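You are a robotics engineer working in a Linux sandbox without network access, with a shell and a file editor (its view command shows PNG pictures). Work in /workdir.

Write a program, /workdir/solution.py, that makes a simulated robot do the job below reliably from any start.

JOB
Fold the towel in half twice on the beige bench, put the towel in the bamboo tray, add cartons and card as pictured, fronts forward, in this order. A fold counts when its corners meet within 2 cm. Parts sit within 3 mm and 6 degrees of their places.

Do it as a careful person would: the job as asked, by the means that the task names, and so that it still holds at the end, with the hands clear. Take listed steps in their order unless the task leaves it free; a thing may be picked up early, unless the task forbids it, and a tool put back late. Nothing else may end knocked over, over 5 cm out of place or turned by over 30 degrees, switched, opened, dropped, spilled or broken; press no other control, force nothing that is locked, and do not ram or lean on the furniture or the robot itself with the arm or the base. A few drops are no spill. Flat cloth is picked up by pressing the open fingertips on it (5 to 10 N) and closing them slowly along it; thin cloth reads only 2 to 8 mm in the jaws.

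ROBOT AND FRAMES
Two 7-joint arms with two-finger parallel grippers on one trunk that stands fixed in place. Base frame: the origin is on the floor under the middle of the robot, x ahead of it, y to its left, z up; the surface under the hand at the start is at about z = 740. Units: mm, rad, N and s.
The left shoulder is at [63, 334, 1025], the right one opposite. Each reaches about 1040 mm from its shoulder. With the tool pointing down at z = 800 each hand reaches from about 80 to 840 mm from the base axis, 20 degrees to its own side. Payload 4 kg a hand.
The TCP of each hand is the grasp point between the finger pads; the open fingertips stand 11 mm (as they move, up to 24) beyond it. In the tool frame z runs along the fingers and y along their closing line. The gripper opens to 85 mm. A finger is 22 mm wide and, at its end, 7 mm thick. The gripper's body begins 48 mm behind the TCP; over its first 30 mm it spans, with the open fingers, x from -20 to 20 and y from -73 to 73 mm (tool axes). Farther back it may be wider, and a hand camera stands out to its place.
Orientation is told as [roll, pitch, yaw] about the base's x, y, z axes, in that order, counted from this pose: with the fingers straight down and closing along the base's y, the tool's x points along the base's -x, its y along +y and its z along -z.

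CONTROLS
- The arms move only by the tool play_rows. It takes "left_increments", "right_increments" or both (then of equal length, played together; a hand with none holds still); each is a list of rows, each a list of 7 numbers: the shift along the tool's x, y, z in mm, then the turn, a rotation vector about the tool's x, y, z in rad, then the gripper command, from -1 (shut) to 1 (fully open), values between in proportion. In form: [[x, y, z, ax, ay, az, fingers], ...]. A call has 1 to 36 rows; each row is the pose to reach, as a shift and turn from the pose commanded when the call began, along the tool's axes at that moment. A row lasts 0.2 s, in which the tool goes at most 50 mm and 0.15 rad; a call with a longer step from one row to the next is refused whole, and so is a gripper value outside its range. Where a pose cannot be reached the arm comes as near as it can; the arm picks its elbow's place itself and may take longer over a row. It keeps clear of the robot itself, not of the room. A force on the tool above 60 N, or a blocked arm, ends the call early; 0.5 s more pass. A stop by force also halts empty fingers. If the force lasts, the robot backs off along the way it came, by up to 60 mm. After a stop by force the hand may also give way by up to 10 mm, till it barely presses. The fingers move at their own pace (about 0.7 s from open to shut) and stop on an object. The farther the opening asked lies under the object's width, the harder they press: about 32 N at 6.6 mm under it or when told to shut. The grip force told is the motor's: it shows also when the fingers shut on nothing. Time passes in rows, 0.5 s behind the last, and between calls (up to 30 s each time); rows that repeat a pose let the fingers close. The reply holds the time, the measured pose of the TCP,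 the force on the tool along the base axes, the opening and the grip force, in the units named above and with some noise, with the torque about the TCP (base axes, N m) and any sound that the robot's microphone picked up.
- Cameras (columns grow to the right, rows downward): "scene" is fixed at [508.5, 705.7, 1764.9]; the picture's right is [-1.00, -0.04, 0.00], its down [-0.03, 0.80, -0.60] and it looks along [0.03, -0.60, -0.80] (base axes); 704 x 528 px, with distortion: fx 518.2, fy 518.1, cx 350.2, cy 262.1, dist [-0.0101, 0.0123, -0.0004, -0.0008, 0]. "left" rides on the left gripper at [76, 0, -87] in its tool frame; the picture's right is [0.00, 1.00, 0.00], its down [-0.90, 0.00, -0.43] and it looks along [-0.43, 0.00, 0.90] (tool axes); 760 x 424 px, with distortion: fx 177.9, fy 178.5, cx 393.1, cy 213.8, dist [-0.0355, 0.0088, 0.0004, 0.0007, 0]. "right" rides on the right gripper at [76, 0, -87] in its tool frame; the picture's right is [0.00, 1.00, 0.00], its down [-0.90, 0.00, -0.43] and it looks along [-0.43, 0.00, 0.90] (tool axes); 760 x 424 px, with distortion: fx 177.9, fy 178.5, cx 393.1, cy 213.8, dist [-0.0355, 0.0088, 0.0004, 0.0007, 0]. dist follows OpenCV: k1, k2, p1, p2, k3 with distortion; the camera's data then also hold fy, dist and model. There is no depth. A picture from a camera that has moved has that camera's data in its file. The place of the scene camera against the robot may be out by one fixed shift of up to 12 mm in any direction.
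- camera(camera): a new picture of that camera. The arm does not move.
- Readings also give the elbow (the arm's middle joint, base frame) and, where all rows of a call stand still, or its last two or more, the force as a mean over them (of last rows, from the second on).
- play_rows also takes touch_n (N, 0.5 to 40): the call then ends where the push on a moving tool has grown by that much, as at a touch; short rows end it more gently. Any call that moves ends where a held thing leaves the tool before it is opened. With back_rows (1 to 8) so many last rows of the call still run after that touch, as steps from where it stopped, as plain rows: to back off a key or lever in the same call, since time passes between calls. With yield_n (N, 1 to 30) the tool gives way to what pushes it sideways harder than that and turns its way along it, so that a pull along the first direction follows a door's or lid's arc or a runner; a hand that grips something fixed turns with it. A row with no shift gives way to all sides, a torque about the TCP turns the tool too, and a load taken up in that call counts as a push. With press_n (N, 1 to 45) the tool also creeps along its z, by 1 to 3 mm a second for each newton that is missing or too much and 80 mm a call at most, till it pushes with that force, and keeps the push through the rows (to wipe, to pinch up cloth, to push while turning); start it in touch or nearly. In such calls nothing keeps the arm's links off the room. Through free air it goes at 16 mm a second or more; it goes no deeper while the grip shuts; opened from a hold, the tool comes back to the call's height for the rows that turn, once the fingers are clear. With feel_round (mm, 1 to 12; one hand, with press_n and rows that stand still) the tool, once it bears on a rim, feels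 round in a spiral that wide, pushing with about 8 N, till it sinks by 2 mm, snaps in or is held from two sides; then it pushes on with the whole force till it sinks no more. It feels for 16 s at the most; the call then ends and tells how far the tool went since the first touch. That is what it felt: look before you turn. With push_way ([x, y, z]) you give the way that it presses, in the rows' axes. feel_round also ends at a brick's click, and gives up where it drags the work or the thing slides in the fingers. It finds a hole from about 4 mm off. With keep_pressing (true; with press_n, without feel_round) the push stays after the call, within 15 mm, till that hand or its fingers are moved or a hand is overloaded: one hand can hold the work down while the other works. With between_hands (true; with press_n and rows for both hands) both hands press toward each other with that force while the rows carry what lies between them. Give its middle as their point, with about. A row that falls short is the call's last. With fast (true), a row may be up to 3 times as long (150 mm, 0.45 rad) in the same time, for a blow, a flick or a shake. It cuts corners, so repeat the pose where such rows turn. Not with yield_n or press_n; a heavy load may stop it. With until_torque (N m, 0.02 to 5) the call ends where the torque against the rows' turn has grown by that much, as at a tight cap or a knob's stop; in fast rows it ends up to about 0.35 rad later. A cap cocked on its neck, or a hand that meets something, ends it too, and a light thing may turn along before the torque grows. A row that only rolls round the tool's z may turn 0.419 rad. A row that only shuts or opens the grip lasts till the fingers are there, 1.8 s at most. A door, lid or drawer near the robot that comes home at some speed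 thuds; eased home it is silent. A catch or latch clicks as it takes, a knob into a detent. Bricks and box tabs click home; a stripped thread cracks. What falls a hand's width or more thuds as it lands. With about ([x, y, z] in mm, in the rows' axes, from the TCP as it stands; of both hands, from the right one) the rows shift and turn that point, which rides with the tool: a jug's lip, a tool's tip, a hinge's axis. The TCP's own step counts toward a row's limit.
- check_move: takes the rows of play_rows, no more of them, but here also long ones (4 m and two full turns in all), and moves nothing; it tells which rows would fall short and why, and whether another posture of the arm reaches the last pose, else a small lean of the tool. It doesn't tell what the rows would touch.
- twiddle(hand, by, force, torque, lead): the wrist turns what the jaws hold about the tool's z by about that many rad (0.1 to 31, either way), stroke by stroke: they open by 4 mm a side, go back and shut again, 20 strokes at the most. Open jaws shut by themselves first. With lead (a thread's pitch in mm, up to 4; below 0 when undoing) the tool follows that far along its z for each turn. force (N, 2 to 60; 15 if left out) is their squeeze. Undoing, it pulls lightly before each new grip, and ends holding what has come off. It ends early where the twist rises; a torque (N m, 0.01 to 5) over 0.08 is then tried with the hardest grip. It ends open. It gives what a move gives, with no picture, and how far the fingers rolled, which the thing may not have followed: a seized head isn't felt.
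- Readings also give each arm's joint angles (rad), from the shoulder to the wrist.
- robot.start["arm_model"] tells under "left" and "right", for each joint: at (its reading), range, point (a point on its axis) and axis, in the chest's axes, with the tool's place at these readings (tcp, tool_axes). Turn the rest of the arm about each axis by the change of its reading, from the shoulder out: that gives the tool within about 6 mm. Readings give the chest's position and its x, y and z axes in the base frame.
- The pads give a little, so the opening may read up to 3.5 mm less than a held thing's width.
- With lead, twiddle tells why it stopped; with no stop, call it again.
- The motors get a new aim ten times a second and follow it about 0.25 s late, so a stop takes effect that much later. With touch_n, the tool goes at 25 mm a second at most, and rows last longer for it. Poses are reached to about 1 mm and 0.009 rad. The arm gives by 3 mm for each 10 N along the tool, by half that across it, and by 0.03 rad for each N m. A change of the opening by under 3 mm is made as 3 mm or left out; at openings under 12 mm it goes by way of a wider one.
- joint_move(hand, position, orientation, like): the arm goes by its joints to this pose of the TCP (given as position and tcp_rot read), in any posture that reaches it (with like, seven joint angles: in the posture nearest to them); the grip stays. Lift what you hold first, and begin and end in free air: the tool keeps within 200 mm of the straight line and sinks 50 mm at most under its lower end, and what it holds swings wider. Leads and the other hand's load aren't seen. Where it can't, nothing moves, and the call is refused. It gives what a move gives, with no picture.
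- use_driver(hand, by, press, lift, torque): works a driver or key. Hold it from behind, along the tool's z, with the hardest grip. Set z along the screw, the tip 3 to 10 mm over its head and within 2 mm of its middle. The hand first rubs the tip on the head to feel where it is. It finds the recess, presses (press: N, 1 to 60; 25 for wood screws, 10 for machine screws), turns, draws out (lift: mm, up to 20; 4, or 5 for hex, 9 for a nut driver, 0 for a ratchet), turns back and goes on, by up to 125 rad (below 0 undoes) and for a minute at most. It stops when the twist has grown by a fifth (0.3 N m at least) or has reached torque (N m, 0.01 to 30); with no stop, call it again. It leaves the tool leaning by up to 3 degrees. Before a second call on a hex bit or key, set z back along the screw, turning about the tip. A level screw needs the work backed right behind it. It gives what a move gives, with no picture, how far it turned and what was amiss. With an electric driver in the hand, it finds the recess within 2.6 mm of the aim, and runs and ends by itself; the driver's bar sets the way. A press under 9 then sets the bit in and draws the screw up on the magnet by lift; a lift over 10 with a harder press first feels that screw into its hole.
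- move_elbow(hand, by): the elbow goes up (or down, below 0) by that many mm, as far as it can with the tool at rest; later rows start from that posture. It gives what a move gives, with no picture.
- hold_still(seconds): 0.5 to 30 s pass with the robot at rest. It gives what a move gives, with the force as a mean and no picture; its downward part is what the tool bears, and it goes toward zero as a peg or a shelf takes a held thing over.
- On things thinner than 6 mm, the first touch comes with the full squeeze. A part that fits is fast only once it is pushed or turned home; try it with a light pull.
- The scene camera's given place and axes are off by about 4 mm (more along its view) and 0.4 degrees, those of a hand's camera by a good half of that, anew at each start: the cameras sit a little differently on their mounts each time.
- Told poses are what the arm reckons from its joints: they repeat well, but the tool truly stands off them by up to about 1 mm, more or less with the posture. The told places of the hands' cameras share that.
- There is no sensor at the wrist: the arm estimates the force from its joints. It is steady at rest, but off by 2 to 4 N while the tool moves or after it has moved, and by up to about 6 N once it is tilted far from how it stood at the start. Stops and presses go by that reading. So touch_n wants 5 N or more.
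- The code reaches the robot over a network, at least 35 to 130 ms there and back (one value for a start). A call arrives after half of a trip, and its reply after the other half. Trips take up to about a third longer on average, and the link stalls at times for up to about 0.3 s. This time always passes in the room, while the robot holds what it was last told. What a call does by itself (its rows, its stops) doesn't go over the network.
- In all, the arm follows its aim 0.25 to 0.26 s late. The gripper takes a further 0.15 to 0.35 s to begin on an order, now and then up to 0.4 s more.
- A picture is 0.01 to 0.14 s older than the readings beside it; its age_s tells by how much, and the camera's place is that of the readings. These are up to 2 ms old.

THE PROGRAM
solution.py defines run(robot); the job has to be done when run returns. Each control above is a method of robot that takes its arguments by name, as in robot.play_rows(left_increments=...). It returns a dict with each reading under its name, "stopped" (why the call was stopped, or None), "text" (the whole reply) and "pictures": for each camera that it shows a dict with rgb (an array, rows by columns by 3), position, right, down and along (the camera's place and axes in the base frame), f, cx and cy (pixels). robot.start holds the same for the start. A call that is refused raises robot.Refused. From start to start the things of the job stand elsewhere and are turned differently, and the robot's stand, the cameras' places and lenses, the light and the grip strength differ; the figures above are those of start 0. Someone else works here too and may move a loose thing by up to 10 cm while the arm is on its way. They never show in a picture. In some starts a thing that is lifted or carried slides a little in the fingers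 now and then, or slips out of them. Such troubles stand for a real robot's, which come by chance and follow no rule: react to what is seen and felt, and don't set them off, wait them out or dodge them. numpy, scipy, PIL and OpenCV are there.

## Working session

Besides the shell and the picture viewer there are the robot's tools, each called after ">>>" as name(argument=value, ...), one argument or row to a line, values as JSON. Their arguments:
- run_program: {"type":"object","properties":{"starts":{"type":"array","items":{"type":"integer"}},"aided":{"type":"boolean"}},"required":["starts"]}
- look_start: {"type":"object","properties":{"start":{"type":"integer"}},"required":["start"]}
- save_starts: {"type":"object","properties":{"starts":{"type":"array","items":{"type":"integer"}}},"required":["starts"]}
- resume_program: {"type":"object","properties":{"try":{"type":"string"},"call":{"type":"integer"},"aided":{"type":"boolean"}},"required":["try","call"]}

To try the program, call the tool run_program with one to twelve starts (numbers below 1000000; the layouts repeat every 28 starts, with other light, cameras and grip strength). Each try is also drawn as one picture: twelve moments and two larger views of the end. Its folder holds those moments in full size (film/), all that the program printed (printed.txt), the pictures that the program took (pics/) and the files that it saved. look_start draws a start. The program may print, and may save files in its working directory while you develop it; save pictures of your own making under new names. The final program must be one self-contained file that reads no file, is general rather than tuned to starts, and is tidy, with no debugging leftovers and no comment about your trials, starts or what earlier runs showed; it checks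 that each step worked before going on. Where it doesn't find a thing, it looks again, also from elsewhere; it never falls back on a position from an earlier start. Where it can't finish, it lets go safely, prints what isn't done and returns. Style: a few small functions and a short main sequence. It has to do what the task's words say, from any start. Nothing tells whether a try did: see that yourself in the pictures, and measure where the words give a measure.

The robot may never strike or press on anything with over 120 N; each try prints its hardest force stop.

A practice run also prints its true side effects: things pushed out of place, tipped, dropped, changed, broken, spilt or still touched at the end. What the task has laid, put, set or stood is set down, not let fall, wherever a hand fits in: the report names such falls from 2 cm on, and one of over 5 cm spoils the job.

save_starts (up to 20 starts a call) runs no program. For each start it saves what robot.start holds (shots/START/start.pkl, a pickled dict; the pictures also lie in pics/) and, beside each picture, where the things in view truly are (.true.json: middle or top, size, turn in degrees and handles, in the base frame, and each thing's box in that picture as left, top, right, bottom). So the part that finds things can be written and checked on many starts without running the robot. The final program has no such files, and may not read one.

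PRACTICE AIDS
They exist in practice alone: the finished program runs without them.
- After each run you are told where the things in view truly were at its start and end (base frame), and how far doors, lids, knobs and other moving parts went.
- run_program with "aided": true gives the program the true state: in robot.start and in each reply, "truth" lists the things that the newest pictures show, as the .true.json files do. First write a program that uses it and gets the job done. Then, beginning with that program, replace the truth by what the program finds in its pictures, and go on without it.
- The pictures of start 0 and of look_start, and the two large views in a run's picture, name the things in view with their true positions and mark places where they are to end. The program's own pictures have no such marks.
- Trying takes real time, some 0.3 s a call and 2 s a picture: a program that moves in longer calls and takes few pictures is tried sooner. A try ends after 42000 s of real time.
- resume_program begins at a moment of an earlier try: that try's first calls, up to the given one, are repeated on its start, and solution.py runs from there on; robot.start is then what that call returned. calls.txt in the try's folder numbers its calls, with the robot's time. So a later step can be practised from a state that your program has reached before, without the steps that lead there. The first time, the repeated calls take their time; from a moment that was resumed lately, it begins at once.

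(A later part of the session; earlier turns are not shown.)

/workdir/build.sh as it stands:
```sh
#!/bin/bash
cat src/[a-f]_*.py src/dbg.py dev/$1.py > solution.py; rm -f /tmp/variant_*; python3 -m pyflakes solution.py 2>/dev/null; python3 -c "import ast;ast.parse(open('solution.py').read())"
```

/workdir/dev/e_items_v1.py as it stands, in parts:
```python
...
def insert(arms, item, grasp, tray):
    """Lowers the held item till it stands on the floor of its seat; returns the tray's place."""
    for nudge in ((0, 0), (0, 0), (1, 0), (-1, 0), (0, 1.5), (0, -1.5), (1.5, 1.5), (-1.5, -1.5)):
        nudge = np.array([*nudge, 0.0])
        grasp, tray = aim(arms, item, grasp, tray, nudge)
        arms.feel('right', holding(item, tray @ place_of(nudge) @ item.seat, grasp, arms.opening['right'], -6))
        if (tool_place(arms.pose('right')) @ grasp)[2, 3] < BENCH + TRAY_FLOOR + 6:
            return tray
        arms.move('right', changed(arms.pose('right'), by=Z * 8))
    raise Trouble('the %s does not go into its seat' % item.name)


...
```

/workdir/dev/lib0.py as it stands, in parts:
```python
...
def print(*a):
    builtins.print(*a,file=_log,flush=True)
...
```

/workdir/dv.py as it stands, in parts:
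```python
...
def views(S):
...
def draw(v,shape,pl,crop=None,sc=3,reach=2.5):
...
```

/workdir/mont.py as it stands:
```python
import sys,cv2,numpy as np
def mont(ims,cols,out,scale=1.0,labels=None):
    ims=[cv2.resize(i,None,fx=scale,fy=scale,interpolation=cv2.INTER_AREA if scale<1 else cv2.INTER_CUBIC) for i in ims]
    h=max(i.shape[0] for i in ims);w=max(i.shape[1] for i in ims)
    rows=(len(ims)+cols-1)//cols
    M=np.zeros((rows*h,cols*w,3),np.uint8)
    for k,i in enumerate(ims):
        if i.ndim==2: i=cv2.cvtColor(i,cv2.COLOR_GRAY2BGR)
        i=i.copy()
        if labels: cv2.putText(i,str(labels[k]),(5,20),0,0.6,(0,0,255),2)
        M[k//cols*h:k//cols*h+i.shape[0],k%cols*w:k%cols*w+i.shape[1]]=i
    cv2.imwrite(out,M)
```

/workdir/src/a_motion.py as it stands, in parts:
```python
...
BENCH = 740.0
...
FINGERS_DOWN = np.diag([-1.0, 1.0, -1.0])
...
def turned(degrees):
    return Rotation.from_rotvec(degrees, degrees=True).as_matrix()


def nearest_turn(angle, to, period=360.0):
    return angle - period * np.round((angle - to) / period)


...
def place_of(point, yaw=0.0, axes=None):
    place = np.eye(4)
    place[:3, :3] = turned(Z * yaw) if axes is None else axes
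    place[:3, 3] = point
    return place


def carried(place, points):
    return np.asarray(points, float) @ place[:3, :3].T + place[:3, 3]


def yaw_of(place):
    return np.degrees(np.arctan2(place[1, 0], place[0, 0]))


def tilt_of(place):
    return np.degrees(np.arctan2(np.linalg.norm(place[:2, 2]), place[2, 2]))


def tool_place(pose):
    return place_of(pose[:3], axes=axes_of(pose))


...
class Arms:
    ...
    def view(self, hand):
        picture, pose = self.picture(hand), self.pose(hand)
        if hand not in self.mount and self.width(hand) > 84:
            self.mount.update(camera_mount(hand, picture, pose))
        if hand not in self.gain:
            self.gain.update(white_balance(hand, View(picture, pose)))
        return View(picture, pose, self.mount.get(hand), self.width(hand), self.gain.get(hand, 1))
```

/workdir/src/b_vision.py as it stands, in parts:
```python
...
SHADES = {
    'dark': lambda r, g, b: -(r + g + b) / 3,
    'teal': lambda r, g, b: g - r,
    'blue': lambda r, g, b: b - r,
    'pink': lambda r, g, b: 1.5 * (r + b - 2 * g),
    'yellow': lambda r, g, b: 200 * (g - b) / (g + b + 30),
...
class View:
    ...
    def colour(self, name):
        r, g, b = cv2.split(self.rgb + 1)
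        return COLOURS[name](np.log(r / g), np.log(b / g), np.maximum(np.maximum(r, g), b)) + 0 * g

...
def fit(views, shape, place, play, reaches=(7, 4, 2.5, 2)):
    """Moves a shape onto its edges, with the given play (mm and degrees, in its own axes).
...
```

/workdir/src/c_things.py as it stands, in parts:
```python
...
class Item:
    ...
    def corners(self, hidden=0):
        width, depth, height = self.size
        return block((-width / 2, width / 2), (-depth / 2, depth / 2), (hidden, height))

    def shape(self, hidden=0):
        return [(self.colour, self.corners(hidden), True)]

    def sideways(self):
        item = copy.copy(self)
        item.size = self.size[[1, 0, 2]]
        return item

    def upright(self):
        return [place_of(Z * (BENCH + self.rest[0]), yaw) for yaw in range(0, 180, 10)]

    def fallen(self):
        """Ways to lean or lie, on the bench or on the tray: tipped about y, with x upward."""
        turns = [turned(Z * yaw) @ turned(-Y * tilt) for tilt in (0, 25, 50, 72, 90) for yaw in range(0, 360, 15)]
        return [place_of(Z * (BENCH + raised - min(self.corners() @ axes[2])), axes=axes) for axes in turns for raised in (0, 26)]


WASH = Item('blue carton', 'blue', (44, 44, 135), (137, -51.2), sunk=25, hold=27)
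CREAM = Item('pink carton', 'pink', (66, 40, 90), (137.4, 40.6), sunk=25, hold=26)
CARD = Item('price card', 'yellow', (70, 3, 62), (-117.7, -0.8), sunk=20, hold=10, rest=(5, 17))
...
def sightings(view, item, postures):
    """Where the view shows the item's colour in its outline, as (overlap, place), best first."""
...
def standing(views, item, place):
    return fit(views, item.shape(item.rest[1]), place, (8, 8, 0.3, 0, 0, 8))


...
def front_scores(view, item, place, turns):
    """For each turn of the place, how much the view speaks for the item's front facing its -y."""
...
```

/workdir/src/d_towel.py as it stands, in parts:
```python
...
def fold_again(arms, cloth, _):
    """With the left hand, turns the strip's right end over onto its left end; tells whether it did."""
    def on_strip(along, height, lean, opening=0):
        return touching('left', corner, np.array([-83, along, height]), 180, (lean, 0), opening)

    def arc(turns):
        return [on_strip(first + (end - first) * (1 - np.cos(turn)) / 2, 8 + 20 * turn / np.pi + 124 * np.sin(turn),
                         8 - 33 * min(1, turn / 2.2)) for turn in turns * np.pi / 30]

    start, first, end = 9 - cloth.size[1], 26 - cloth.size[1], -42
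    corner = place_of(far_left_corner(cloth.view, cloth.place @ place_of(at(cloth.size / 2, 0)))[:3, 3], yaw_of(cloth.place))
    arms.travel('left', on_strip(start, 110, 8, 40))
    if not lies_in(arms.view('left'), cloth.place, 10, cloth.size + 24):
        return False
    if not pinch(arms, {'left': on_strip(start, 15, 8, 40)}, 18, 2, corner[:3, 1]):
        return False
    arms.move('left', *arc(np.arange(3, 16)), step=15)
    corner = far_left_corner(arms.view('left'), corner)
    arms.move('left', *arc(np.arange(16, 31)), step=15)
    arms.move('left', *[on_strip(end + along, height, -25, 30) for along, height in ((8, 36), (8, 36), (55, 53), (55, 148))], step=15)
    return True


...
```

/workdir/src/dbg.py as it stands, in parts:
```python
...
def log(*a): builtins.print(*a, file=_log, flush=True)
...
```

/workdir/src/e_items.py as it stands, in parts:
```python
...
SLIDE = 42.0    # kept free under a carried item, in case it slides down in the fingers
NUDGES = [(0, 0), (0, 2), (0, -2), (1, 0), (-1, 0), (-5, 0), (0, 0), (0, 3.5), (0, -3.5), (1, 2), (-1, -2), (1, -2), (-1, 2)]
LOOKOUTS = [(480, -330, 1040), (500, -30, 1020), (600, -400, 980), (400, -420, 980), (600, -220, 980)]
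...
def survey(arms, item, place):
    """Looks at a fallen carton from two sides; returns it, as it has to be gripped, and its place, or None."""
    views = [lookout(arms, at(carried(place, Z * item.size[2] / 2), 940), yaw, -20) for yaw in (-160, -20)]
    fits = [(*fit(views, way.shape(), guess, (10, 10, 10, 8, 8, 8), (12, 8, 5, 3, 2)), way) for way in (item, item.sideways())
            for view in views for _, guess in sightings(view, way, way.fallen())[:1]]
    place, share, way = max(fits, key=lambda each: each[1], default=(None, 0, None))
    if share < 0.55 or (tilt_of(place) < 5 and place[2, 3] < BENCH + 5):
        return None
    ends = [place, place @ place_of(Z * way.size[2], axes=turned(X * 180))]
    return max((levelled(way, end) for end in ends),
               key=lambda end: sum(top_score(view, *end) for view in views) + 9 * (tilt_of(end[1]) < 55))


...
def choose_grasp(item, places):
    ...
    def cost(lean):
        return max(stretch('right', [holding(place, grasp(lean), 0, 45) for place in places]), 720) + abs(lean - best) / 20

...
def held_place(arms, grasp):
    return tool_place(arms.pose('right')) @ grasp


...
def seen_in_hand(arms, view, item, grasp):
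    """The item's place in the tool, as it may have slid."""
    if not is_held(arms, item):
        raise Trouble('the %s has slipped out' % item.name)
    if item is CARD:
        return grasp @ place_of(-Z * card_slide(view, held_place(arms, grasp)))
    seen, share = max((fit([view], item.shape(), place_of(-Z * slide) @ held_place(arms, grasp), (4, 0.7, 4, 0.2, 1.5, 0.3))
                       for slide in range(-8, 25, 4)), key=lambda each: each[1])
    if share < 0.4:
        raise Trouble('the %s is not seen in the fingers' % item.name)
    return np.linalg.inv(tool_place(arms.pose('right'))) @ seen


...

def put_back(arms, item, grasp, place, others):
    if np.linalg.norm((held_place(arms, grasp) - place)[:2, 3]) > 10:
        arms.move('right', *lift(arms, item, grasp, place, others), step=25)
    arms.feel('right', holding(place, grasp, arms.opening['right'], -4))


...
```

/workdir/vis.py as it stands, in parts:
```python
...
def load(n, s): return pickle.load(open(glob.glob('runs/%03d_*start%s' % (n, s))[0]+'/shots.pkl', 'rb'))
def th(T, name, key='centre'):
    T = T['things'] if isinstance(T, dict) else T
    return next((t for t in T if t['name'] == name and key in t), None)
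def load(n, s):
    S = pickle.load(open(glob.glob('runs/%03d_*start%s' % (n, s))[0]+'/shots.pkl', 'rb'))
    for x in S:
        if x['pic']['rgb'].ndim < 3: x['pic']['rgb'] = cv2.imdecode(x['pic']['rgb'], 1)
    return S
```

```bash
cd /workdir; cat > t_hand.py <<'E'
from dv import *
S=load(58,'687'); views(S)
grasp=None
lean=np.degrees(np.arcsin(31.6/124))
ims=[]
for sgn in (1,-1):
    g=np.linalg.inv(place_of([0,0,135-12],axes=turned(Y*15*sgn)@FINGERS_DOWN))
    if g[0,3]<0: grasp=g
print(grasp)
for k in (17,18,19,21,22,26,31,36,41,46,56,66,81):
    x=S[k]; T=tool_place(x['pose']['right']); t=th(x['truth'],'large wash carton')
    def best(play,starts):
        return max((fit([x['v']],WASH.shape(),place_of(-Z*s)@T@grasp@place_of(Z*123,axes=turned(Y*r))@place_of(-Z*123),play) for s,r in starts),key=lambda e:e[1])
    out=[]
    for play,starts in (((4,.7,4,.2,1.5,.3),[(s,0) for s in range(-8,25,4)]),((4,.7,4,.2,3,.3),[(s,r) for s in range(-8,25,8) for r in (-12,-6,0,6,12)])):
        p,sh=best(play,starts); out+=['| %.2f'%sh,(carried(p,Z*67.5)-t['centre']).round(1),'%.1f'%tilt_of(p)]
        if k in (21,36,66): ims.append(draw(x['v'],WASH.shape(),p,(280,110,510,424),2))
    print(k,x['tag'][5:],x['pose']['right'][3:6].round(),'true tilt',t['tilt'],carried(np.linalg.inv(T),t['centre']).round(),*out)
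cv2.imwrite('v/a.png',np.hstack(ims[::2]))
E
python3 t_hand.py; sed -n 117,150p runs/058_start687/log.txt | grep "^  \[" | cut -c1-170
```

```text
[[ -0.97  -0.     0.26 -31.83]
 [  0.     1.     0.     0.  ]
 [ -0.26  -0.    -0.97 118.81]
 [  0.     0.     0.     1.  ]]
17 carry [-44.  11.  11.] true tilt 1 [-12.   1.  55.] | 0.87 [ 1.2 -2.6 -1.2] 0.3 | 0.86 [ 1.1 -2.5 -0.9] 0.4
18 aim [-90.  15.   0.] true tilt 0 [-12.   0.  54.] | 0.92 [-0.4 -2.3 -1. ] 0.5 | 0.92 [-0.4 -2.3 -1. ] 0.5
19 aim [-90.  15.   0.] true tilt 0 [-12.  -0.  54.] | 0.82 [ 0.2 -1.8 -1.1] 1.8 | 0.84 [ 0.1 -3.7 -0.7] 0.6
21 aim [-90.  15.   0.] true tilt 0 [-12.   0.  55.] | 0.80 [-0.4 -1.4 -0.8] 1.7 | 0.83 [-0.4 -3.9 -0.5] 1.3
22 insert [-90.  13.  -0.] true tilt 4 [-12.  -1.  53.] | 0.82 [ 1.   1.4 -1.1] 0.7 | 0.82 [ 0.9 -3.2 -0.8] 4.6
26 aim [-90.  15.  -0.] true tilt 3 [-13.  -0.  52.] | 0.80 [ 0.4  1.2 -1.2] 1.5 | 0.85 [ 0.3 -2.4 -1. ] 2.7
31 aim [-90.  18.   0.] true tilt 1 [-13.  -0.  52.] | 0.84 [ 0.3 -0.  -1.6] 2.6 | 0.85 [ 0.2 -2.8 -1.5] 0.7
36 aim [-90.  16.  -0.] true tilt 5 [-14.  -1.  52.] | 0.81 [ 0.9  3.5 -0.8] 2.3 | 0.90 [ 0.8 -2.5 -0.5] 4.4
41 aim [-90.  12.   0.] true tilt 9 [-14.  -1.  51.] | 0.69 [ 0.8  2.3 -0.8] 4.4 | 0.82 [ 0.8 -2.5 -0.5] 9.3
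46 aim [-90.  17.  -0.] true tilt 7 [-14.  -1.  50.] | 0.78 [ 1.   5.7 -0.4] 1.6 | 0.79 [ 0.9 -2.6 -0.6] 6.7
56 aim [-90.  14.  -0.] true tilt 11 [-15.  -1.  48.] | 0.72 [ 0.7  8.5 -0.9] 0.4 | 1.00 [ 0.6 -4.  -0.2] 12.3
66 aim [-90.  16.  -0.] true tilt 10 [-15.  -1.  47.] | 0.71 [ 0.9  8.  -1.4] 1.3 | 0.99 [ 0.8 -1.  -0.4] 8.7
81 aim [-90.  15.  -0.] true tilt 12 [-16.  -0.  47.] | 0.62 [ 0.4  8.1 -0.6] 2.4 | 1.00 [0.3 0.8 0. ] 9.9
  [156] r [665,-381,919,-45,10,11] e=[-0.1,0.3,-1.0,-0.1,-0.2,0.2] F=[1.1,0.3,-0.4] w=64.1 ff=0.0 q7=2.3 q3=-0.6 []  
  [159] r [665,-382,863,-45,10,11] e=[-0.1,-0.7,0.3,0.3,-0.1,0.1] F=[-1.3,-0.5,1.1] w=64.1 ff=0.1 q7=2.3 q3=-0.6 ['touch_n']  
  [161] r [665,-382,864,-45,10,11] e=[0.2,0.1,0.5,0.0,0.0,0.0] F=[-1.1,-0.5,1.3] w=43.6 ff=8.3 q7=2.3 q3=-0.6 []  
  [163] r [666,-382,936,-44,11,11] e=[0.5,-0.1,-0.0,0.2,0.2,-0.2] F=[-1.5,-0.2,-0.6] w=43.6 ff=8.0 q7=2.3 q3=-0.6 []  
  [166] r [760,-256,935,-90,15,0] e=[-0.1,-0.5,-1.1,-0.4,-0.3,0.1] F=[1.8,-1.5,-1.0] w=43.6 ff=8.4 q7=1.5 q3=-0.5 []  
  [168] r [760,-254,915,-90,15,0] e=[-0.1,0.5,-0.1,0.2,0.3,0.1] F=[1.0,-0.6,-1.0] w=43.6 ff=8.2 q7=1.5 q3=-0.6 []  
  [169] r [761,-255,916,-90,13,0] e=[0.6,-0.6,0.4,0.1,-0.1,-0.1] F=[-0.7,0.1,-1.3] w=43.6 ff=8.7 q7=1.5 q3=-0.5 []  
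  [170] r [760,-254,915,-90,15,0] e=[-0.5,-0.1,-0.4,-0.3,-0.0,0.1] F=[-0.1,-0.2,-1.8] w=43.6 ff=8.2 q7=1.5 q3=-0.5 []  
  [172] r [760,-254,915,-90,13,0] e=[-0.7,1.1,0.1,0.2,-0.2,-0.0] F=[0.4,0.0,0.0] w=43.6 ff=7.9 q7=1.5 q3=-0.5 []  
  [174] r [762,-254,892,-90,13,0] e=[0.8,1.2,29.7,0.2,0.0,-0.3] F=[-0.2,-0.2,-1.5] w=43.6 ff=8.3 q7=1.5 q3=-0.5 ['touch_n'] stopped in row 8 (right hand): the force on th
  [176] r [759,-254,916,-90,13,0] e=[-1.2,-0.2,1.0,0.0,-0.2,0.2] F=[0.4,-0.4,-0.6] w=43.6 ff=7.7 q7=1.5 q3=-0.5 []  
```

View /workdir/v/a.png

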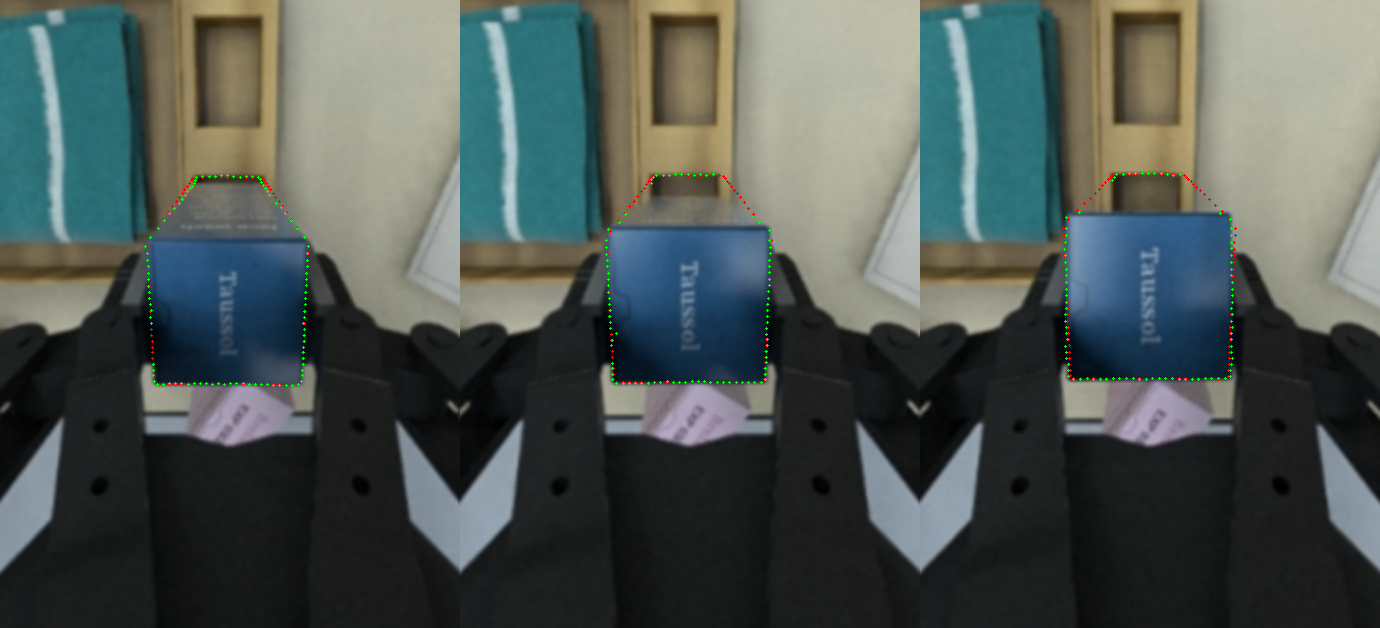

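```bash
cd /workdir; cat > t_hand2.py <<'E'
from dv import *
import glob,re,pickle,time
from multiprocessing import Pool
SH={'old':lambda r,g,b:b-r,'n30':lambda r,g,b:200*(b-r)/(r+b+30),'n80':lambda r,g,b:300*(b-r)/(r+b+80)}
def one(d):
    n=int(d.split('/')[1][:3]); s=d.split('start')[1]; S=load(n,s); views(S); out=[]; grasp=None; last=None
    for l in open(d+'/log.txt'):
        if l.startswith('  ['): last=l
        m=re.match(r'> pick (\w+) = <([^,]*),[^,]*,([^|]*)\|',l)
        if m:
            item={'blue':WASH,'pink':CREAM,'yellow':CARD}[m[1]]; p=eval(re.search(r'r (\[[^]]*\])',last)[1]); lean=np.hypot(p[4],p[5])*np.sign(float(m[2]))
            grasp=place_of([float(m[2]),0,float(m[3])],axes=(turned(-Y*round(lean))@FINGERS_DOWN).T)
        if l.startswith('  pic') and l.split()[-1] in('view:aim','view:insert') and item is WASH and abs(lean)<20:
            k=int(l.split()[1]); x=S[k]; T=tool_place(x['pose']['right']); t=th(x['truth'],'large wash carton'); R={}
            if abs(x['width']['right']-44)>2 or not t: continue
            for name in SH:
                SHADES['blue']=SH[name]
                for mode,starts in (('z',[(s_,0) for s_ in range(-8,25,4)]),('zr',[(s_,r) for s_ in range(-6,25,6) for r in (0,-6,6)])):
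                    p,sh=max((fit([x['v']],WASH.shape(),place_of(-Z*s_)@T@place_of([0,0,0],axes=turned(Y*r))@grasp,(4,.7,4,.2,1.5,.3)) for s_,r in starts),key=lambda e:e[1])
                    R[name+mode]=[*(carried(p,Z*67.5)-t['centre']),sh,tilt_of(p)-t['tilt']]
            out.append((n,s,k,l.split()[-1][5:],lean,t['tilt'],R))
    return out
if __name__=='__main__':
    C=sum(Pool(6).map(one,sorted(sum([glob.glob('runs/%03d_*'%n) for n in (33,41,47,48,58)],[])),1),[]); pickle.dump(C,open('v/hand2.pkl','wb'))
    for title,sel in (('upright',lambda c:abs(c[4])<4 and c[3]=='aim'),('lean',lambda c:abs(c[4])>=4 and c[1]!='687' and c[3]=='aim'),('687',lambda c:c[1]=='687' and c[2]<45),('insert',lambda c:c[3]=='insert' and c[1]!='687')):
        D=[c for c in C if sel(c)]; print(title,len(D))
        for key in D[0][6]:
            A=np.array([c[6][key] for c in D]); print('  %6s'%key,'mean',A.mean(0),'sd',A.std(0),'y range',A[:,1].min().round(1),A[:,1].max().round(1),'z range',A[:,2].min().round(1),A[:,2].max().round(1),'minshare %.2f'%A[:,3].min())
    print(sorted({(c[1],round(c[4])) for c in C if abs(c[4])>=4}))
E
timeout 570 python3 t_hand2.py
```

```text
upright 166
    oldz mean [-0.03 -0.95 -0.98  0.83 -0.54] sd [0.56 4.37 1.03 0.08 3.59] y range -3.2 38.9 z range -6.7 2.2 minshare 0.39
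   oldzr mean [-0.04 -0.99 -1.02  0.83 -0.5 ] sd [0.56 4.17 1.24 0.07 3.39] y range -3.2 37.2 z range -9.9 2.2 minshare 0.48
    n30z mean [-0.02 -1.09 -1.71  0.86 -0.25] sd [0.57 4.14 1.15 0.06 3.69] y range -3.2 37.2 z range -8.7 1.3 minshare 0.44
   n30zr mean [-0.02 -1.12 -1.76  0.86 -0.18] sd [0.56 4.14 1.21 0.06 3.59] y range -3.3 37.2 z range -8.7 1.3 minshare 0.46
    n80z mean [-0.02 -1.01 -1.56  0.91 -0.34] sd [0.57 4.16 1.09 0.07 3.66] y range -3.2 37.2 z range -8.6 1.2 minshare 0.42
   n80zr mean [-0.01 -1.04 -1.59  0.91 -0.29] sd [0.57 4.11 1.17 0.07 3.58] y range -3.2 37.2 z range -8.6 1.3 minshare 0.48
lean 14
    oldz mean [-0.09 -0.59 -2.33  0.88  0.1 ] sd [0.3  0.69 0.72 0.05 0.88] y range -1.6 0.8 z range -3.8 -1.0 minshare 0.82
   oldzr mean [-0.09 -0.67 -2.31  0.89  0.27] sd [0.31 0.8  0.64 0.05 0.9 ] y range -2.1 0.8 z range -3.6 -1.1 minshare 0.82
    n30z mean [ 0.06 -0.41 -2.22  0.83 -0.14] sd [0.29 0.51 0.71 0.06 0.64] y range -1.4 0.8 z range -3.7 -1.2 minshare 0.72
   n30zr mean [ 0.07 -0.29 -2.31  0.84 -0.01] sd [0.29 0.64 0.68 0.07 0.8 ] y range -1.3 0.9 z range -3.6 -1.2 minshare 0.72
    n80z mean [ 0.03 -0.43 -2.21  0.88 -0.17] sd [0.29 0.48 0.61 0.04 0.65] y range -1.1 0.8 z range -3.1 -0.8 minshare 0.81
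   n80zr mean [ 0.03 -0.3  -2.33  0.88  0.05] sd [0.29 0.67 0.65 0.04 0.92] y range -1.2 1.1 z range -3.5 -0.9 minshare 0.79
687 27
    oldz mean [ 0.46  1.26 -1.06  0.83 -1.96] sd [0.38 3.27 0.39 0.07 2.96] y range -3.5 9.2 z range -2.0 -0.4 minshare 0.70
   oldzr mean [ 0.41 -1.89 -0.91  0.87 -0.24] sd [0.38 1.78 0.43 0.06 1.57] y range -3.9 5.0 z range -1.7 0.1 minshare 0.78
    n30z mean [ 0.54  1.08 -0.15  0.78 -2.25] sd [0.37 3.1  0.6  0.07 2.88] y range -2.7 6.5 z range -1.2 1.0 minshare 0.60
   n30zr mean [ 0.5  -1.51  0.35  0.82  0.29] sd [0.36 0.71 0.75 0.04 0.42] y range -2.9 0.2 z range -1.1 1.5 minshare 0.74
    n80z mean [ 0.53  1.18 -0.45  0.82 -2.35] sd [0.36 3.35 0.46 0.06 2.91] y range -3.1 8.9 z range -1.3 0.3 minshare 0.74
   n80zr mean [ 0.47 -1.58 -0.1   0.86 -0.06] sd [0.36 1.7  0.54 0.04 1.23] y range -3.2 6.4 z range -1.0 1.1 minshare 0.77
insert 57
    oldz mean [ 0.04 -2.82 -1.07  0.76  1.75] sd [0.47 0.77 0.98 0.08 0.82] y range -4.1 -0.2 z range -2.8 2.0 minshare 0.62
   oldzr mean [ 0.04 -2.75 -1.05  0.76  1.86] sd [0.48 0.86 1.01 0.08 0.85] y range -4.1 -0.0 z range -2.9 1.9 minshare 0.64
    n30z mean [ 0.03 -2.59 -1.74  0.74  0.91] sd [0.46 1.01 1.09 0.05 1.32] y range -4.6 -0.5 z range -3.7 3.0 minshare 0.63
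   n30zr mean [ 0.04 -2.64 -1.76  0.74  1.12] sd [0.46 1.04 1.05 0.05 1.41] y range -4.7 -0.6 z range -3.7 3.0 minshare 0.64
    n80z mean [ 0.03 -2.36 -1.75  0.78  0.73] sd [0.46 1.1  0.8  0.06 1.24] y range -4.5 -0.2 z range -3.5 0.2 minshare 0.67
   n80zr mean [ 0.03 -2.42 -1.72  0.78  0.9 ] sd [0.47 1.05 0.8  0.06 1.35] y range -4.5 -0.1 z range -3.7 0.2 minshare 0.69
[('565', -15), ('630', -15), ('649', -15), ('686', -15), ('687', -15)]
```

```bash
cd /workdir; cat > t_hand3.py <<'E'
from dv import *
import glob,re,pickle
from multiprocessing import Pool
SH={'old':lambda r,g,b:b-r,'n30':lambda r,g,b:200*(b-r)/(r+b+30),'n45':lambda r,g,b:230*(b-r)/(r+b+45),'n80':lambda r,g,b:300*(b-r)/(r+b+80)}
def one(d):
    n=int(d.split('/')[1][:3]); s=d.split('start')[1]; S=load(n,s); views(S); out=[]; k=None; done=set()
    for l in open(d+'/log.txt'):
        if l.startswith('  pic'): k=int(l.split()[1])
        kind=next((w for w in ('standing','pick','is_seated') if l.startswith('FIT %s:blue'%w)),None)
        if not kind: continue
        x=S[k]; t=th(x['truth'],'large wash carton'); R={}
        if not t or t['tilt']>2 or (kind=='is_seated')!=(t['centre'][2]>810): continue
        true=place_of(np.array(t['centre'])-Z*67.5,t['yaw']); true[2,3]=745 if kind=='is_seated' else 740
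        for name in SH:
            SHADES['blue']=SH[name]; m=0
            if kind=='standing':
                p,sh=standing([x['v']],WASH,sightings(x['v'],WASH,WASH.upright())[0][1]); p=place_of(p[:3,3],nearest_turn(yaw_of(p),t['yaw'],90)); f=front_scores(x['v'],WASH,p,(0,90,180,270)); m=f[0]-f[1:].max()
            elif kind=='pick': p,sh=fit([x['v']],WASH.shape(),true,(3,3,.3,0,0,2))
            else: p,sh=fit([x['v']],WASH.shape(25),true,(4,1.5,2,3,0,4))
            e=carried(p,Z*67.5)-t['centre']; R[name]=[*((e@tool_place(x['pose']['right'])[:3,:3])[:2]),nearest_turn(yaw_of(p)-t['yaw'],0,90),sh,m]
        out.append((kind,R))
    return out
C=sum(Pool(6).map(one,sorted(sum([glob.glob('runs/%03d_*'%n) for n in (33,41,47,48,58)],[])),1),[])
for kind in ('standing','pick','is_seated'):
    for key in SH:
        A=np.array([c[1][key] for c in C if c[0]==kind]); print(kind,len(A),key,A.mean(0),A.std(0),'min',A.min(0)[3:],np.percentile(A[:,4],[5,25]))
C=pickle.load(open('v/hand2.pkl','rb')); D=[c for c in C if abs(c[4])<4 and c[3]=='aim' and c[5]<10]
for key in D[0][6]:
    A=np.array([c[6][key] for c in D]); print(key,len(D),A.mean(0),A.std(0),A[:,3].min())
E
timeout 570 python3 t_hand3.py
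```

```text
standing 42 old [-0.13 -0.07 -0.02  0.92  0.18] [0.71 0.7  0.38 0.12 0.04] min [0.53 0.11] [0.12 0.15]
standing 42 n30 [-0.2   0.01 -0.04  0.9   0.17] [0.71 0.68 0.48 0.12 0.04] min [0.55 0.11] [0.12 0.14]
standing 42 n45 [-0.18  0.01 -0.05  0.91  0.17] [0.71 0.68 0.47 0.11 0.04] min [0.64 0.11] [0.12 0.14]
standing 42 n80 [-0.18  0.   -0.06  0.91  0.18] [0.71 0.67 0.48 0.11 0.04] min [0.65 0.11] [0.12 0.14]
pick 41 old [-0.01 -0.14 -0.04  0.96  0.  ] [0.64 0.63 0.38 0.06 0.  ] min [0.73 0.  ] [0. 0.]
pick 41 n30 [-0.1  -0.02  0.07  0.82  0.  ] [0.83 0.81 0.57 0.12 0.  ] min [0.55 0.  ] [0. 0.]
pick 41 n45 [-0.11 -0.02  0.07  0.83  0.  ] [0.8  0.79 0.53 0.12 0.  ] min [0.56 0.  ] [0. 0.]
pick 41 n80 [-0.12 -0.03  0.07  0.86  0.  ] [0.75 0.77 0.48 0.12 0.  ] min [0.56 0.  ] [0. 0.]
is_seated 36 old [ 0.28  0.09 -0.77  0.84  0.  ] [0.9  0.44 0.4  0.06 0.  ] min [0.73 0.  ] [0. 0.]
is_seated 36 n30 [ 0.15  0.25 -0.56  0.92  0.  ] [0.91 0.58 0.34 0.03 0.  ] min [0.85 0.  ] [0. 0.]
is_seated 36 n45 [ 0.14  0.24 -0.61  0.92  0.  ] [0.92 0.56 0.33 0.03 0.  ] min [0.85 0.  ] [0. 0.]
is_seated 36 n80 [ 0.14  0.23 -0.67  0.92  0.  ] [0.93 0.55 0.34 0.03 0.  ] min [0.84 0.  ] [0. 0.]
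oldz 164 [-0.06 -1.42 -0.93  0.83 -0.15] [0.51 0.58 0.91 0.06 0.67] 0.6220472440944882
oldzr 164 [-0.06 -1.44 -0.93  0.83 -0.13] [0.51 0.59 0.91 0.06 0.66] 0.6220472440944882
n30z 164 [-0.05 -1.54 -1.64  0.87  0.15] [0.51 0.66 0.94 0.05 0.74] 0.7272727272727273
n30zr 164 [-0.04 -1.57 -1.68  0.87  0.21] [0.51 0.65 0.96 0.05 0.72] 0.7272727272727273
n80z 164 [-0.04 -1.47 -1.48  0.92  0.06] [0.51 0.62 0.88 0.05 0.71] 0.736
n80zr 164 [-0.04 -1.49 -1.51  0.92  0.09] [0.51 0.62 0.89 0.05 0.72] 0.728
```

```bash
cd /workdir; cat > t_sv2.py <<'E'
from dv import *
import glob,re,pickle
from multiprocessing import Pool
SH={'old':lambda r,g,b:b-r,'n60':lambda r,g,b:260*(b-r)/(r+b+60)}
def one(d):
    n=int(d.split('/')[1][:3]); s=d.split('start')[1]; L=open(d+'/log.txt').read().split('\n'); out=[]
    if not any(l.startswith('SURV') for l in L): return out
    S=load(n,s); views(S)
    for l in L:
        if l.startswith('  pic'): k=int(l.split()[1])
        if not l.startswith('SURV'): continue
        item=WASH if l.split()[1]=='blue' else CREAM; t=th(S[k]['truth'],'large wash carton' if item is WASH else 'small cream carton')
        if not t: continue
        V=[S[k-1]['v'],S[k]['v']]; R=[]
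        for name in SH if item is WASH else ['old']:
            SHADES['blue']=SH[name]
            fits=[(*fit(V,way.shape(),guess,(10,10,10,8,8,8),(12,8,5,3,2)),way) for way in (item,item.sideways()) for view in V for _,guess in sightings(view,way,way.fallen())[:1]]
            if not fits: continue
            p,sh,way=max(fits,key=lambda e:e[1])
            up=max((standing(V,item,g)[1] for view in V for _,g in sightings(view,item,item.upright())[:1]),default=0)
            R.append('%.2f/%.2f t%d e%.0f'%(sh,up,min(tilt_of(p),180-tilt_of(p)),np.linalg.norm(carried(p,Z*item.size[2]/2)-t['centre'])))
        out.append((min(t['tilt'],180-t['tilt']),'%d_%s %s T%d z%d: '%(n,s,item.colour[0],t['tilt'],t['centre'][2])+' | '.join(R)))
    return out
C=sorted(sum(Pool(6).map(one,sorted(sum([glob.glob('runs/%03d_*'%n) for n in (37,38,39,40,41,45,47,48,58)],[])),1),[]))
print(len(C)); print(' ;  '.join(c[1] for c in C))
E
timeout 570 python3 t_sv2.py
```

```text
117
40_573 b T0 z837: 0.69/0.21 t4 e5 | 0.68/0.21 t3 e4 ;  41_562 p T0 z785: 1.00/1.00 t0 e1 ;  41_566 p T0 z785: 0.85/0.83 t0 e1 ;  41_587 b T0 z807: 0.82/0.75 t1 e2 | 0.76/0.72 t0 e1 ;  45_614 b T0 z807: 0.98/0.99 t0 e1 | 0.93/0.85 t0 e2 ;  45_615 p T0 z785: 0.92/0.85 t0 e2 ;  45_615 p T0 z785: 0.92/0.91 t1 e2 ;  45_615 p T0 z785: 0.93/0.86 t0 e2 ;  45_615 p T0 z785: 0.95/0.88 t0 e2 ;  45_616 b T0 z807: 0.91/0.89 t0 e1 | 0.86/0.86 t0 e1 ;  45_616 b T0 z807: 0.92/0.93 t0 e0 | 0.91/0.90 t0 e0 ;  45_616 p T180 z785: 0.94/0.93 t0 e0 ;  45_616 p T180 z785: 0.94/0.94 t1 e1 ;  45_616 p T180 z785: 0.95/0.91 t0 e1 ;  45_616 p T180 z785: 0.95/0.92 t0 e1 ;  45_616 p T180 z785: 0.95/0.93 t0 e1 ;  45_616 p T180 z785: 0.95/0.96 t0 e0 ;  45_617 b T0 z807: 0.85/0.83 t0 e1 | 0.80/0.68 t0 e2 ;  45_618 b T0 z807: 1.00/1.00 t0 e1 | 0.98/0.98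 t0 e1 ;  45_618 p T0 z785: 0.95/0.95 t0 e1 ;  45_619 b T0 z807: 0.90/0.88 t0 e2 | 0.44/0.80 t21 e19 ;  45_619 p T0 z785: 0.90/0.91 t0 e2 ;  45_620 b T0 z807: 0.96/0.96 t0 e0 | 0.94/0.94 t0 e1 ;  45_623 b T0 z807: 0.95/0.94 t0 e1 | 0.91/0.88 t0 e1 ;  45_623 p T0 z785: 0.93/0.92 t0 e1 ;  47_643 b T0 z807: 0.90/0.81 t0 e1 | 0.90/0.76 t0 e1 ;  48_651 p T0 z785: 0.95/0.94 t0 e1 ;  48_653 b T0 z807: 0.94/0.95 t0 e2 | 0.92/0.80 t0 e2 ;  48_654 b T0 z807: 0.82/0.86 t0 e1 | 0.81/0.86 t0 e1 ;  48_654 b T0 z807: 0.86/0.87 t0 e1 | 0.87/0.86 t0 e2 ;  58_680 p T0 z785: 0.82/0.90 t5 e4 ;  58_680 p T0 z785: 0.91/0.92 t0 e1 ;  58_687 b T0 z807: 0.57/0.87 t3 e13 | 0.61/0.83 t3 e11 ;  58_687 b T0 z807: 0.59/0.88 t2 e10 | 0.62/0.86 t2 e9 ;  58_687 b T0 z807: 0.97/0.98 t0 e2 | 0.86/0.91 t0 e2 ;  58_688 b T0 z807: 1.00/1.00 t0 e1 | 0.95/0.85 t0 e1 ;  58_691 p T0 z785: 0.99/1.00 t0 e1 ;  58_691 p T0 z785: 1.00/1.00 t0 e1 ;  45_618 p T9 z813: 0.99/0.34 t9 e1 ;  45_623 p T16 z812: 0.93/0.24 t17 e1 ;  40_578 p T24 z807: 0.99/0.61 t23 e1 ;  45_614 p T30 z805: 1.00/0.19 t29 e1 ;  45_615 p T35 z804: 0.99/0.24 t34 e1 ;  40_577 b T107 z781: 1.00/0.11 t73 e3 | 0.96/0.15 t72 e4 ;  40_577 b T106 z780: 1.00/0.09 t74 e3 | 0.99/0.16 t74 e4 ;  40_577 b T106 z780: 1.00/0.15 t73 e2 | 1.00/0.17 t74 e3 ;  45_618 b T94 z790: 0.67/0.19 t87 e1 | 0.70/0.21 t88 e1 ;  45_619 p T94 z788: 0.99/0.33 t85 e2 ;  40_573 p T91 z784: 0.68/0.20 t79 e5 ;  40_573 p T91 z784: 0.70/0.21 t77 e5 ;  40_573 p T91 z784: 0.72/0.22 t88 e9 ;  40_573 p T91 z784: 0.72/0.45 t85 e8 ;  40_573 p T91 z784: 0.73/0.20 t78 e3 ;  40_573 p T91 z784: 0.75/0.22 t78 e4 ;  40_573 p T91 z784: 1.00/0.23 t89 e1 ;  40_574 b T91 z777: 0.94/0.12 t87 e3 | 0.72/0.23 t86 e3 ;  40_577 p T89 z784: 0.76/0.16 t88 e7 ;  40_577 p T89 z784: 0.77/0.14 t88 e8 ;  40_577 p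 T89 z784: 0.77/0.15 t86 e8 ;  40_577 p T89 z784: 0.77/0.15 t89 e8 ;  40_577 p T89 z784: 0.77/0.17 t85 e7 ;  40_577 p T89 z784: 0.78/0.15 t86 e7 ;  40_577 p T89 z784: 0.78/0.15 t88 e8 ;  40_577 p T89 z784: 0.79/0.15 t87 e7 ;  40_577 p T89 z784: 0.79/0.15 t88 e7 ;  40_577 p T89 z784: 0.80/0.18 t86 e7 ;  40_572 b T90 z762: 0.83/0.11 t89 e5 | 0.76/0.13 t88 e5 ;  40_573 p T90 z784: 0.90/0.21 t79 e3 ;  40_573 p T90 z784: 0.94/0.16 t89 e1 ;  40_573 p T90 z784: 0.97/0.44 t89 e0 ;  40_575 b T90 z762: 0.85/0.18 t89 e2 | 0.88/0.15 t89 e2 ;  40_575 b T90 z762: 0.90/0.15 t89 e1 | 0.86/0.14 t89 e2 ;  40_576 b T90 z762: 1.00/0.12 t88 e2 | 0.91/0.13 t88 e2 ;  40_576 p T90 z760: 0.90/0.34 t89 e1 ;  40_576 p T90 z760: 0.98/0.28 t89 e1 ;  40_578 b T90 z762: 1.00/0.10 t89 e3 | 0.99/0.12 t82 e5 ;  40_579 b T90 z771: 0.19/0.10 t22 e562 | 0.17/0.04 t25 e567 ;  40_579 b T90 z771: 0.26/0.13 t52 e101 | 0.29/0.13 t52 e98 ;  40_579 b T90 z771: 0.44/0.25 t49 e24 | 0.46/0.26 t53 e21 ;  40_579 b T90 z771: 0.45/0.24 t53 e22 | 0.47/0.23 t49 e23 ;  40_579 b T90 z771: 0.48/0.16 t63 e12 | 0.50/0.19 t66 e10 ;  40_579 b T90 z771: 0.48/0.20 t54 e23 | 0.48/0.18 t49 e24 ;  40_579 b T90 z771: 0.48/0.24 t49 e22 | 0.49/0.22 t49 e22 ;  40_579 b T90 z771: 0.48/0.26 t50 e25 | 0.48/0.22 t50 e26 ;  40_579 b T90 z771: 0.50/0.16 t49 e22 | 0.48/0.21 t49 e22 ;  40_579 b T90 z771: 0.50/0.19 t48 e23 | 0.51/0.22 t56 e20 ;  40_579 b T90 z771: 0.52/0.21 t48 e24 | 0.52/0.22 t49 e24 ;  40_579 b T90 z771: 0.52/0.25 t50 e23 | 0.52/0.19 t55 e19 ;  40_579 b T90 z771: 0.53/0.20 t49 e24 | 0.53/0.24 t49 e23 ;  40_579 b T90 z771: 0.53/0.22 t58 e22 | 0.52/0.23 t59 e20 ;  40_579 b T90 z771: 0.57/0.15 t66 e12 | 0.56/0.20 t67 e10 ;  40_579 b T90 z771: 0.60/0.18 t64 e13 | 0.60/0.21 t67 e11 ;  40_579 b T90 z771: 0.60/0.18 t66 e13 | 0.56/0.21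 t66 e10 ;  45_614 b T90 z792: 0.95/0.08 t89 e1 | 0.86/0.19 t89 e1 ;  45_614 p T90 z790: 0.99/0.35 t89 e2 ;  45_616 b T90 z762: 0.95/0.33 t89 e1 | 0.88/0.32 t88 e3 ;  45_617 b T90 z792: 0.91/0.12 t89 e1 | 0.83/0.19 t89 e1 ;  45_619 b T90 z786: 0.60/0.21 t89 e2 | 0.52/0.23 t89 e1 ;  45_619 b T90 z786: 0.61/0.23 t89 e2 | 0.48/0.20 t89 e1 ;  45_619 b T90 z786: 0.63/0.22 t89 e2 | 0.45/0.17 t83 e4 ;  45_620 b T90 z762: 0.80/0.09 t89 e2 | 0.81/0.14 t89 e2 ;  45_620 b T90 z762: 0.80/0.15 t89 e2 | 0.80/0.21 t89 e2 ;  45_620 b T90 z762: 0.87/0.12 t89 e1 | 0.83/0.16 t88 e1 ;  45_620 b T90 z762: 0.89/0.11 t89 e2 | 0.91/0.13 t89 e3 ;  45_620 b T90 z762: 0.90/0.08 t89 e2 | 0.90/0.13 t89 e3 ;  45_620 b T90 z762: 0.90/0.17 t89 e2 | 0.93/0.17 t89 e3 ;  45_620 p T90 z760: 0.97/0.36 t89 e5 ;  45_620 p T90 z760: 0.97/0.45 t89 e1 ;  45_620 p T90 z760: 0.98/0.36 t89 e5 ;  45_620 p T90 z760: 0.98/0.37 t89 e4 ;  45_620 p T90 z760: 0.98/0.51 t88 e1 ;  45_620 p T90 z760: 0.98/0.51 t88 e2 ;  45_620 p T90 z760: 0.98/0.52 t88 e1 ;  45_620 p T90 z760: 0.98/0.52 t88 e2 ;  45_620 p T90 z760: 0.99/0.39 t89 e4 ;  45_620 p T90 z760: 0.99/0.46 t89 e2 ;  45_623 b T90 z762: 0.78/0.14 t89 e3 | 0.76/0.17 t89 e4
```

```bash
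cd /workdir; for f in a_motion b_vision c_things d_towel e_items f_main dbg; do cp src/$f.py dev/${f}_v9.py; done
python3 - <<'E'
def sub(p,*pairs):
    s=open(p).read()
    for a,b in pairs:
        assert s.count(a)==1,(p,a,s.count(a)); s=s.replace(a,b)
    open(p,'w').write(s)
sub('src/b_vision.py',("""    'pink': lambda r, g, b: 1.5""","""    'bluish': lambda r, g, b: 210 * (b - r) / (r + b + 35),
    'pink': lambda r, g, b: 1.5"""))
sub('src/d_towel.py',("26 - cloth.size[1], -42","26 - cloth.size[1], -45"))
sub('src/e_items.py',
("""    if share < 0.55 or (tilt_of(place) < 5 and place[2, 3] < BENCH + 5):
""","""    upright = [standing(views, item, guess)[1] for view in views for _, guess in sightings(view, item, item.upright())[:1]]
    if share < max([0.35, *upright]) + 0.2:
"""),
("""    seen, share = max((fit([view], item.shape(), place_of(-Z * slide) @ held_place(arms, grasp), (4, 0.7, 4, 0.2, 1.5, 0.3))
                       for slide in range(-8, 25, 4)), key=lambda each: each[1])
""","""    shape = [(HELD_SHADE[item.colour], item.corners(), True)]
    guesses = [place_of(-Z * slide) @ held_place(arms, place_of([0, 0, 0], axes=turned(Y * swing)) @ grasp)
               for swing in (0, -6, 6) for slide in range(-6, 25, 5)]
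    seen, share = max((fit([view], shape, guess, (4, 0.7, 4, 0.2, 1.5, 0.3)) for guess in guesses), key=lambda each: each[1])
"""),
("as it may have slid.","as it may have slid or swung."),
("for place in places]), 720)","for place in places]), 724)"),
("""NUDGES = ""","""HELD_SHADE = {'blue': 'bluish', 'pink': 'pink'}    # a held carton lies in the hand's shadow
NUDGES = """),
("""def put_back(arms, item, grasp, place, others):
""","""def put_back(arms, item, grasp, place, others):
    \"\"\"Sets the held item down where it came from, to grip it anew.\"\"\"
    with suppress(Trouble):
        grasp = seen_in_hand(arms, arms.view('right'), item, grasp)
"""),
("arms.opening['right'], -4))","arms.opening['right'], -6))"))
E
./build.sh full; grep -h "find_tray = " runs/0{47,48,58}*/log.txt -m1 | cut -c16-30 | tr '\n' ' '; ls -d runs/0{47,48,58}* | sed 's/.*start//' | tr '\n' ' '
```

```text
<621.9,-151.2,7 <473.0,-150.5,7 <472.7,-250.5,7 <523.9,-201.5,7 <423.4,-250.3,7 <472.4,-100.5,7 <521.0,-100.7,7 <522.7,-199.9,7 <473.5,-101.7,7 <522.8,-252.2,7 <421.4,-100.2,7 <573.4,-254.2,7 <475.2,-252.2,7 <572.4,-251.8,7 <472.4,-253.0,7 <472.4,-200.5,7 <623.5,-201.4,7 <520.9,-202.4,7 <423.2,-200.9,7 <522.4,-250.3,7 <423.4,-300.8,7 <422.2,-102.0,7 <473.0,-300.9,7 <422.7,-252.1,7 <522.5,-249.6,7 <422.3,-300.8,7 <421.6,-101.7,7 <471.1,-300.4,7 <423.1,-251.7,7 <424.3,-150.4,7 <621.8,-148.8,7 <623.2,-202.8,7 <423.0,-101.5,7 <521.7,-150.7,7 <474.0,-150.4,7 <472.8,-251.0,7 630 634 635 636 637 638 639 640 641 642 643 644 645 646 647 648 649 650 651 652 653 654 655 656 680 681 682 683 684 685 686 687 688 689 690 691 
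```

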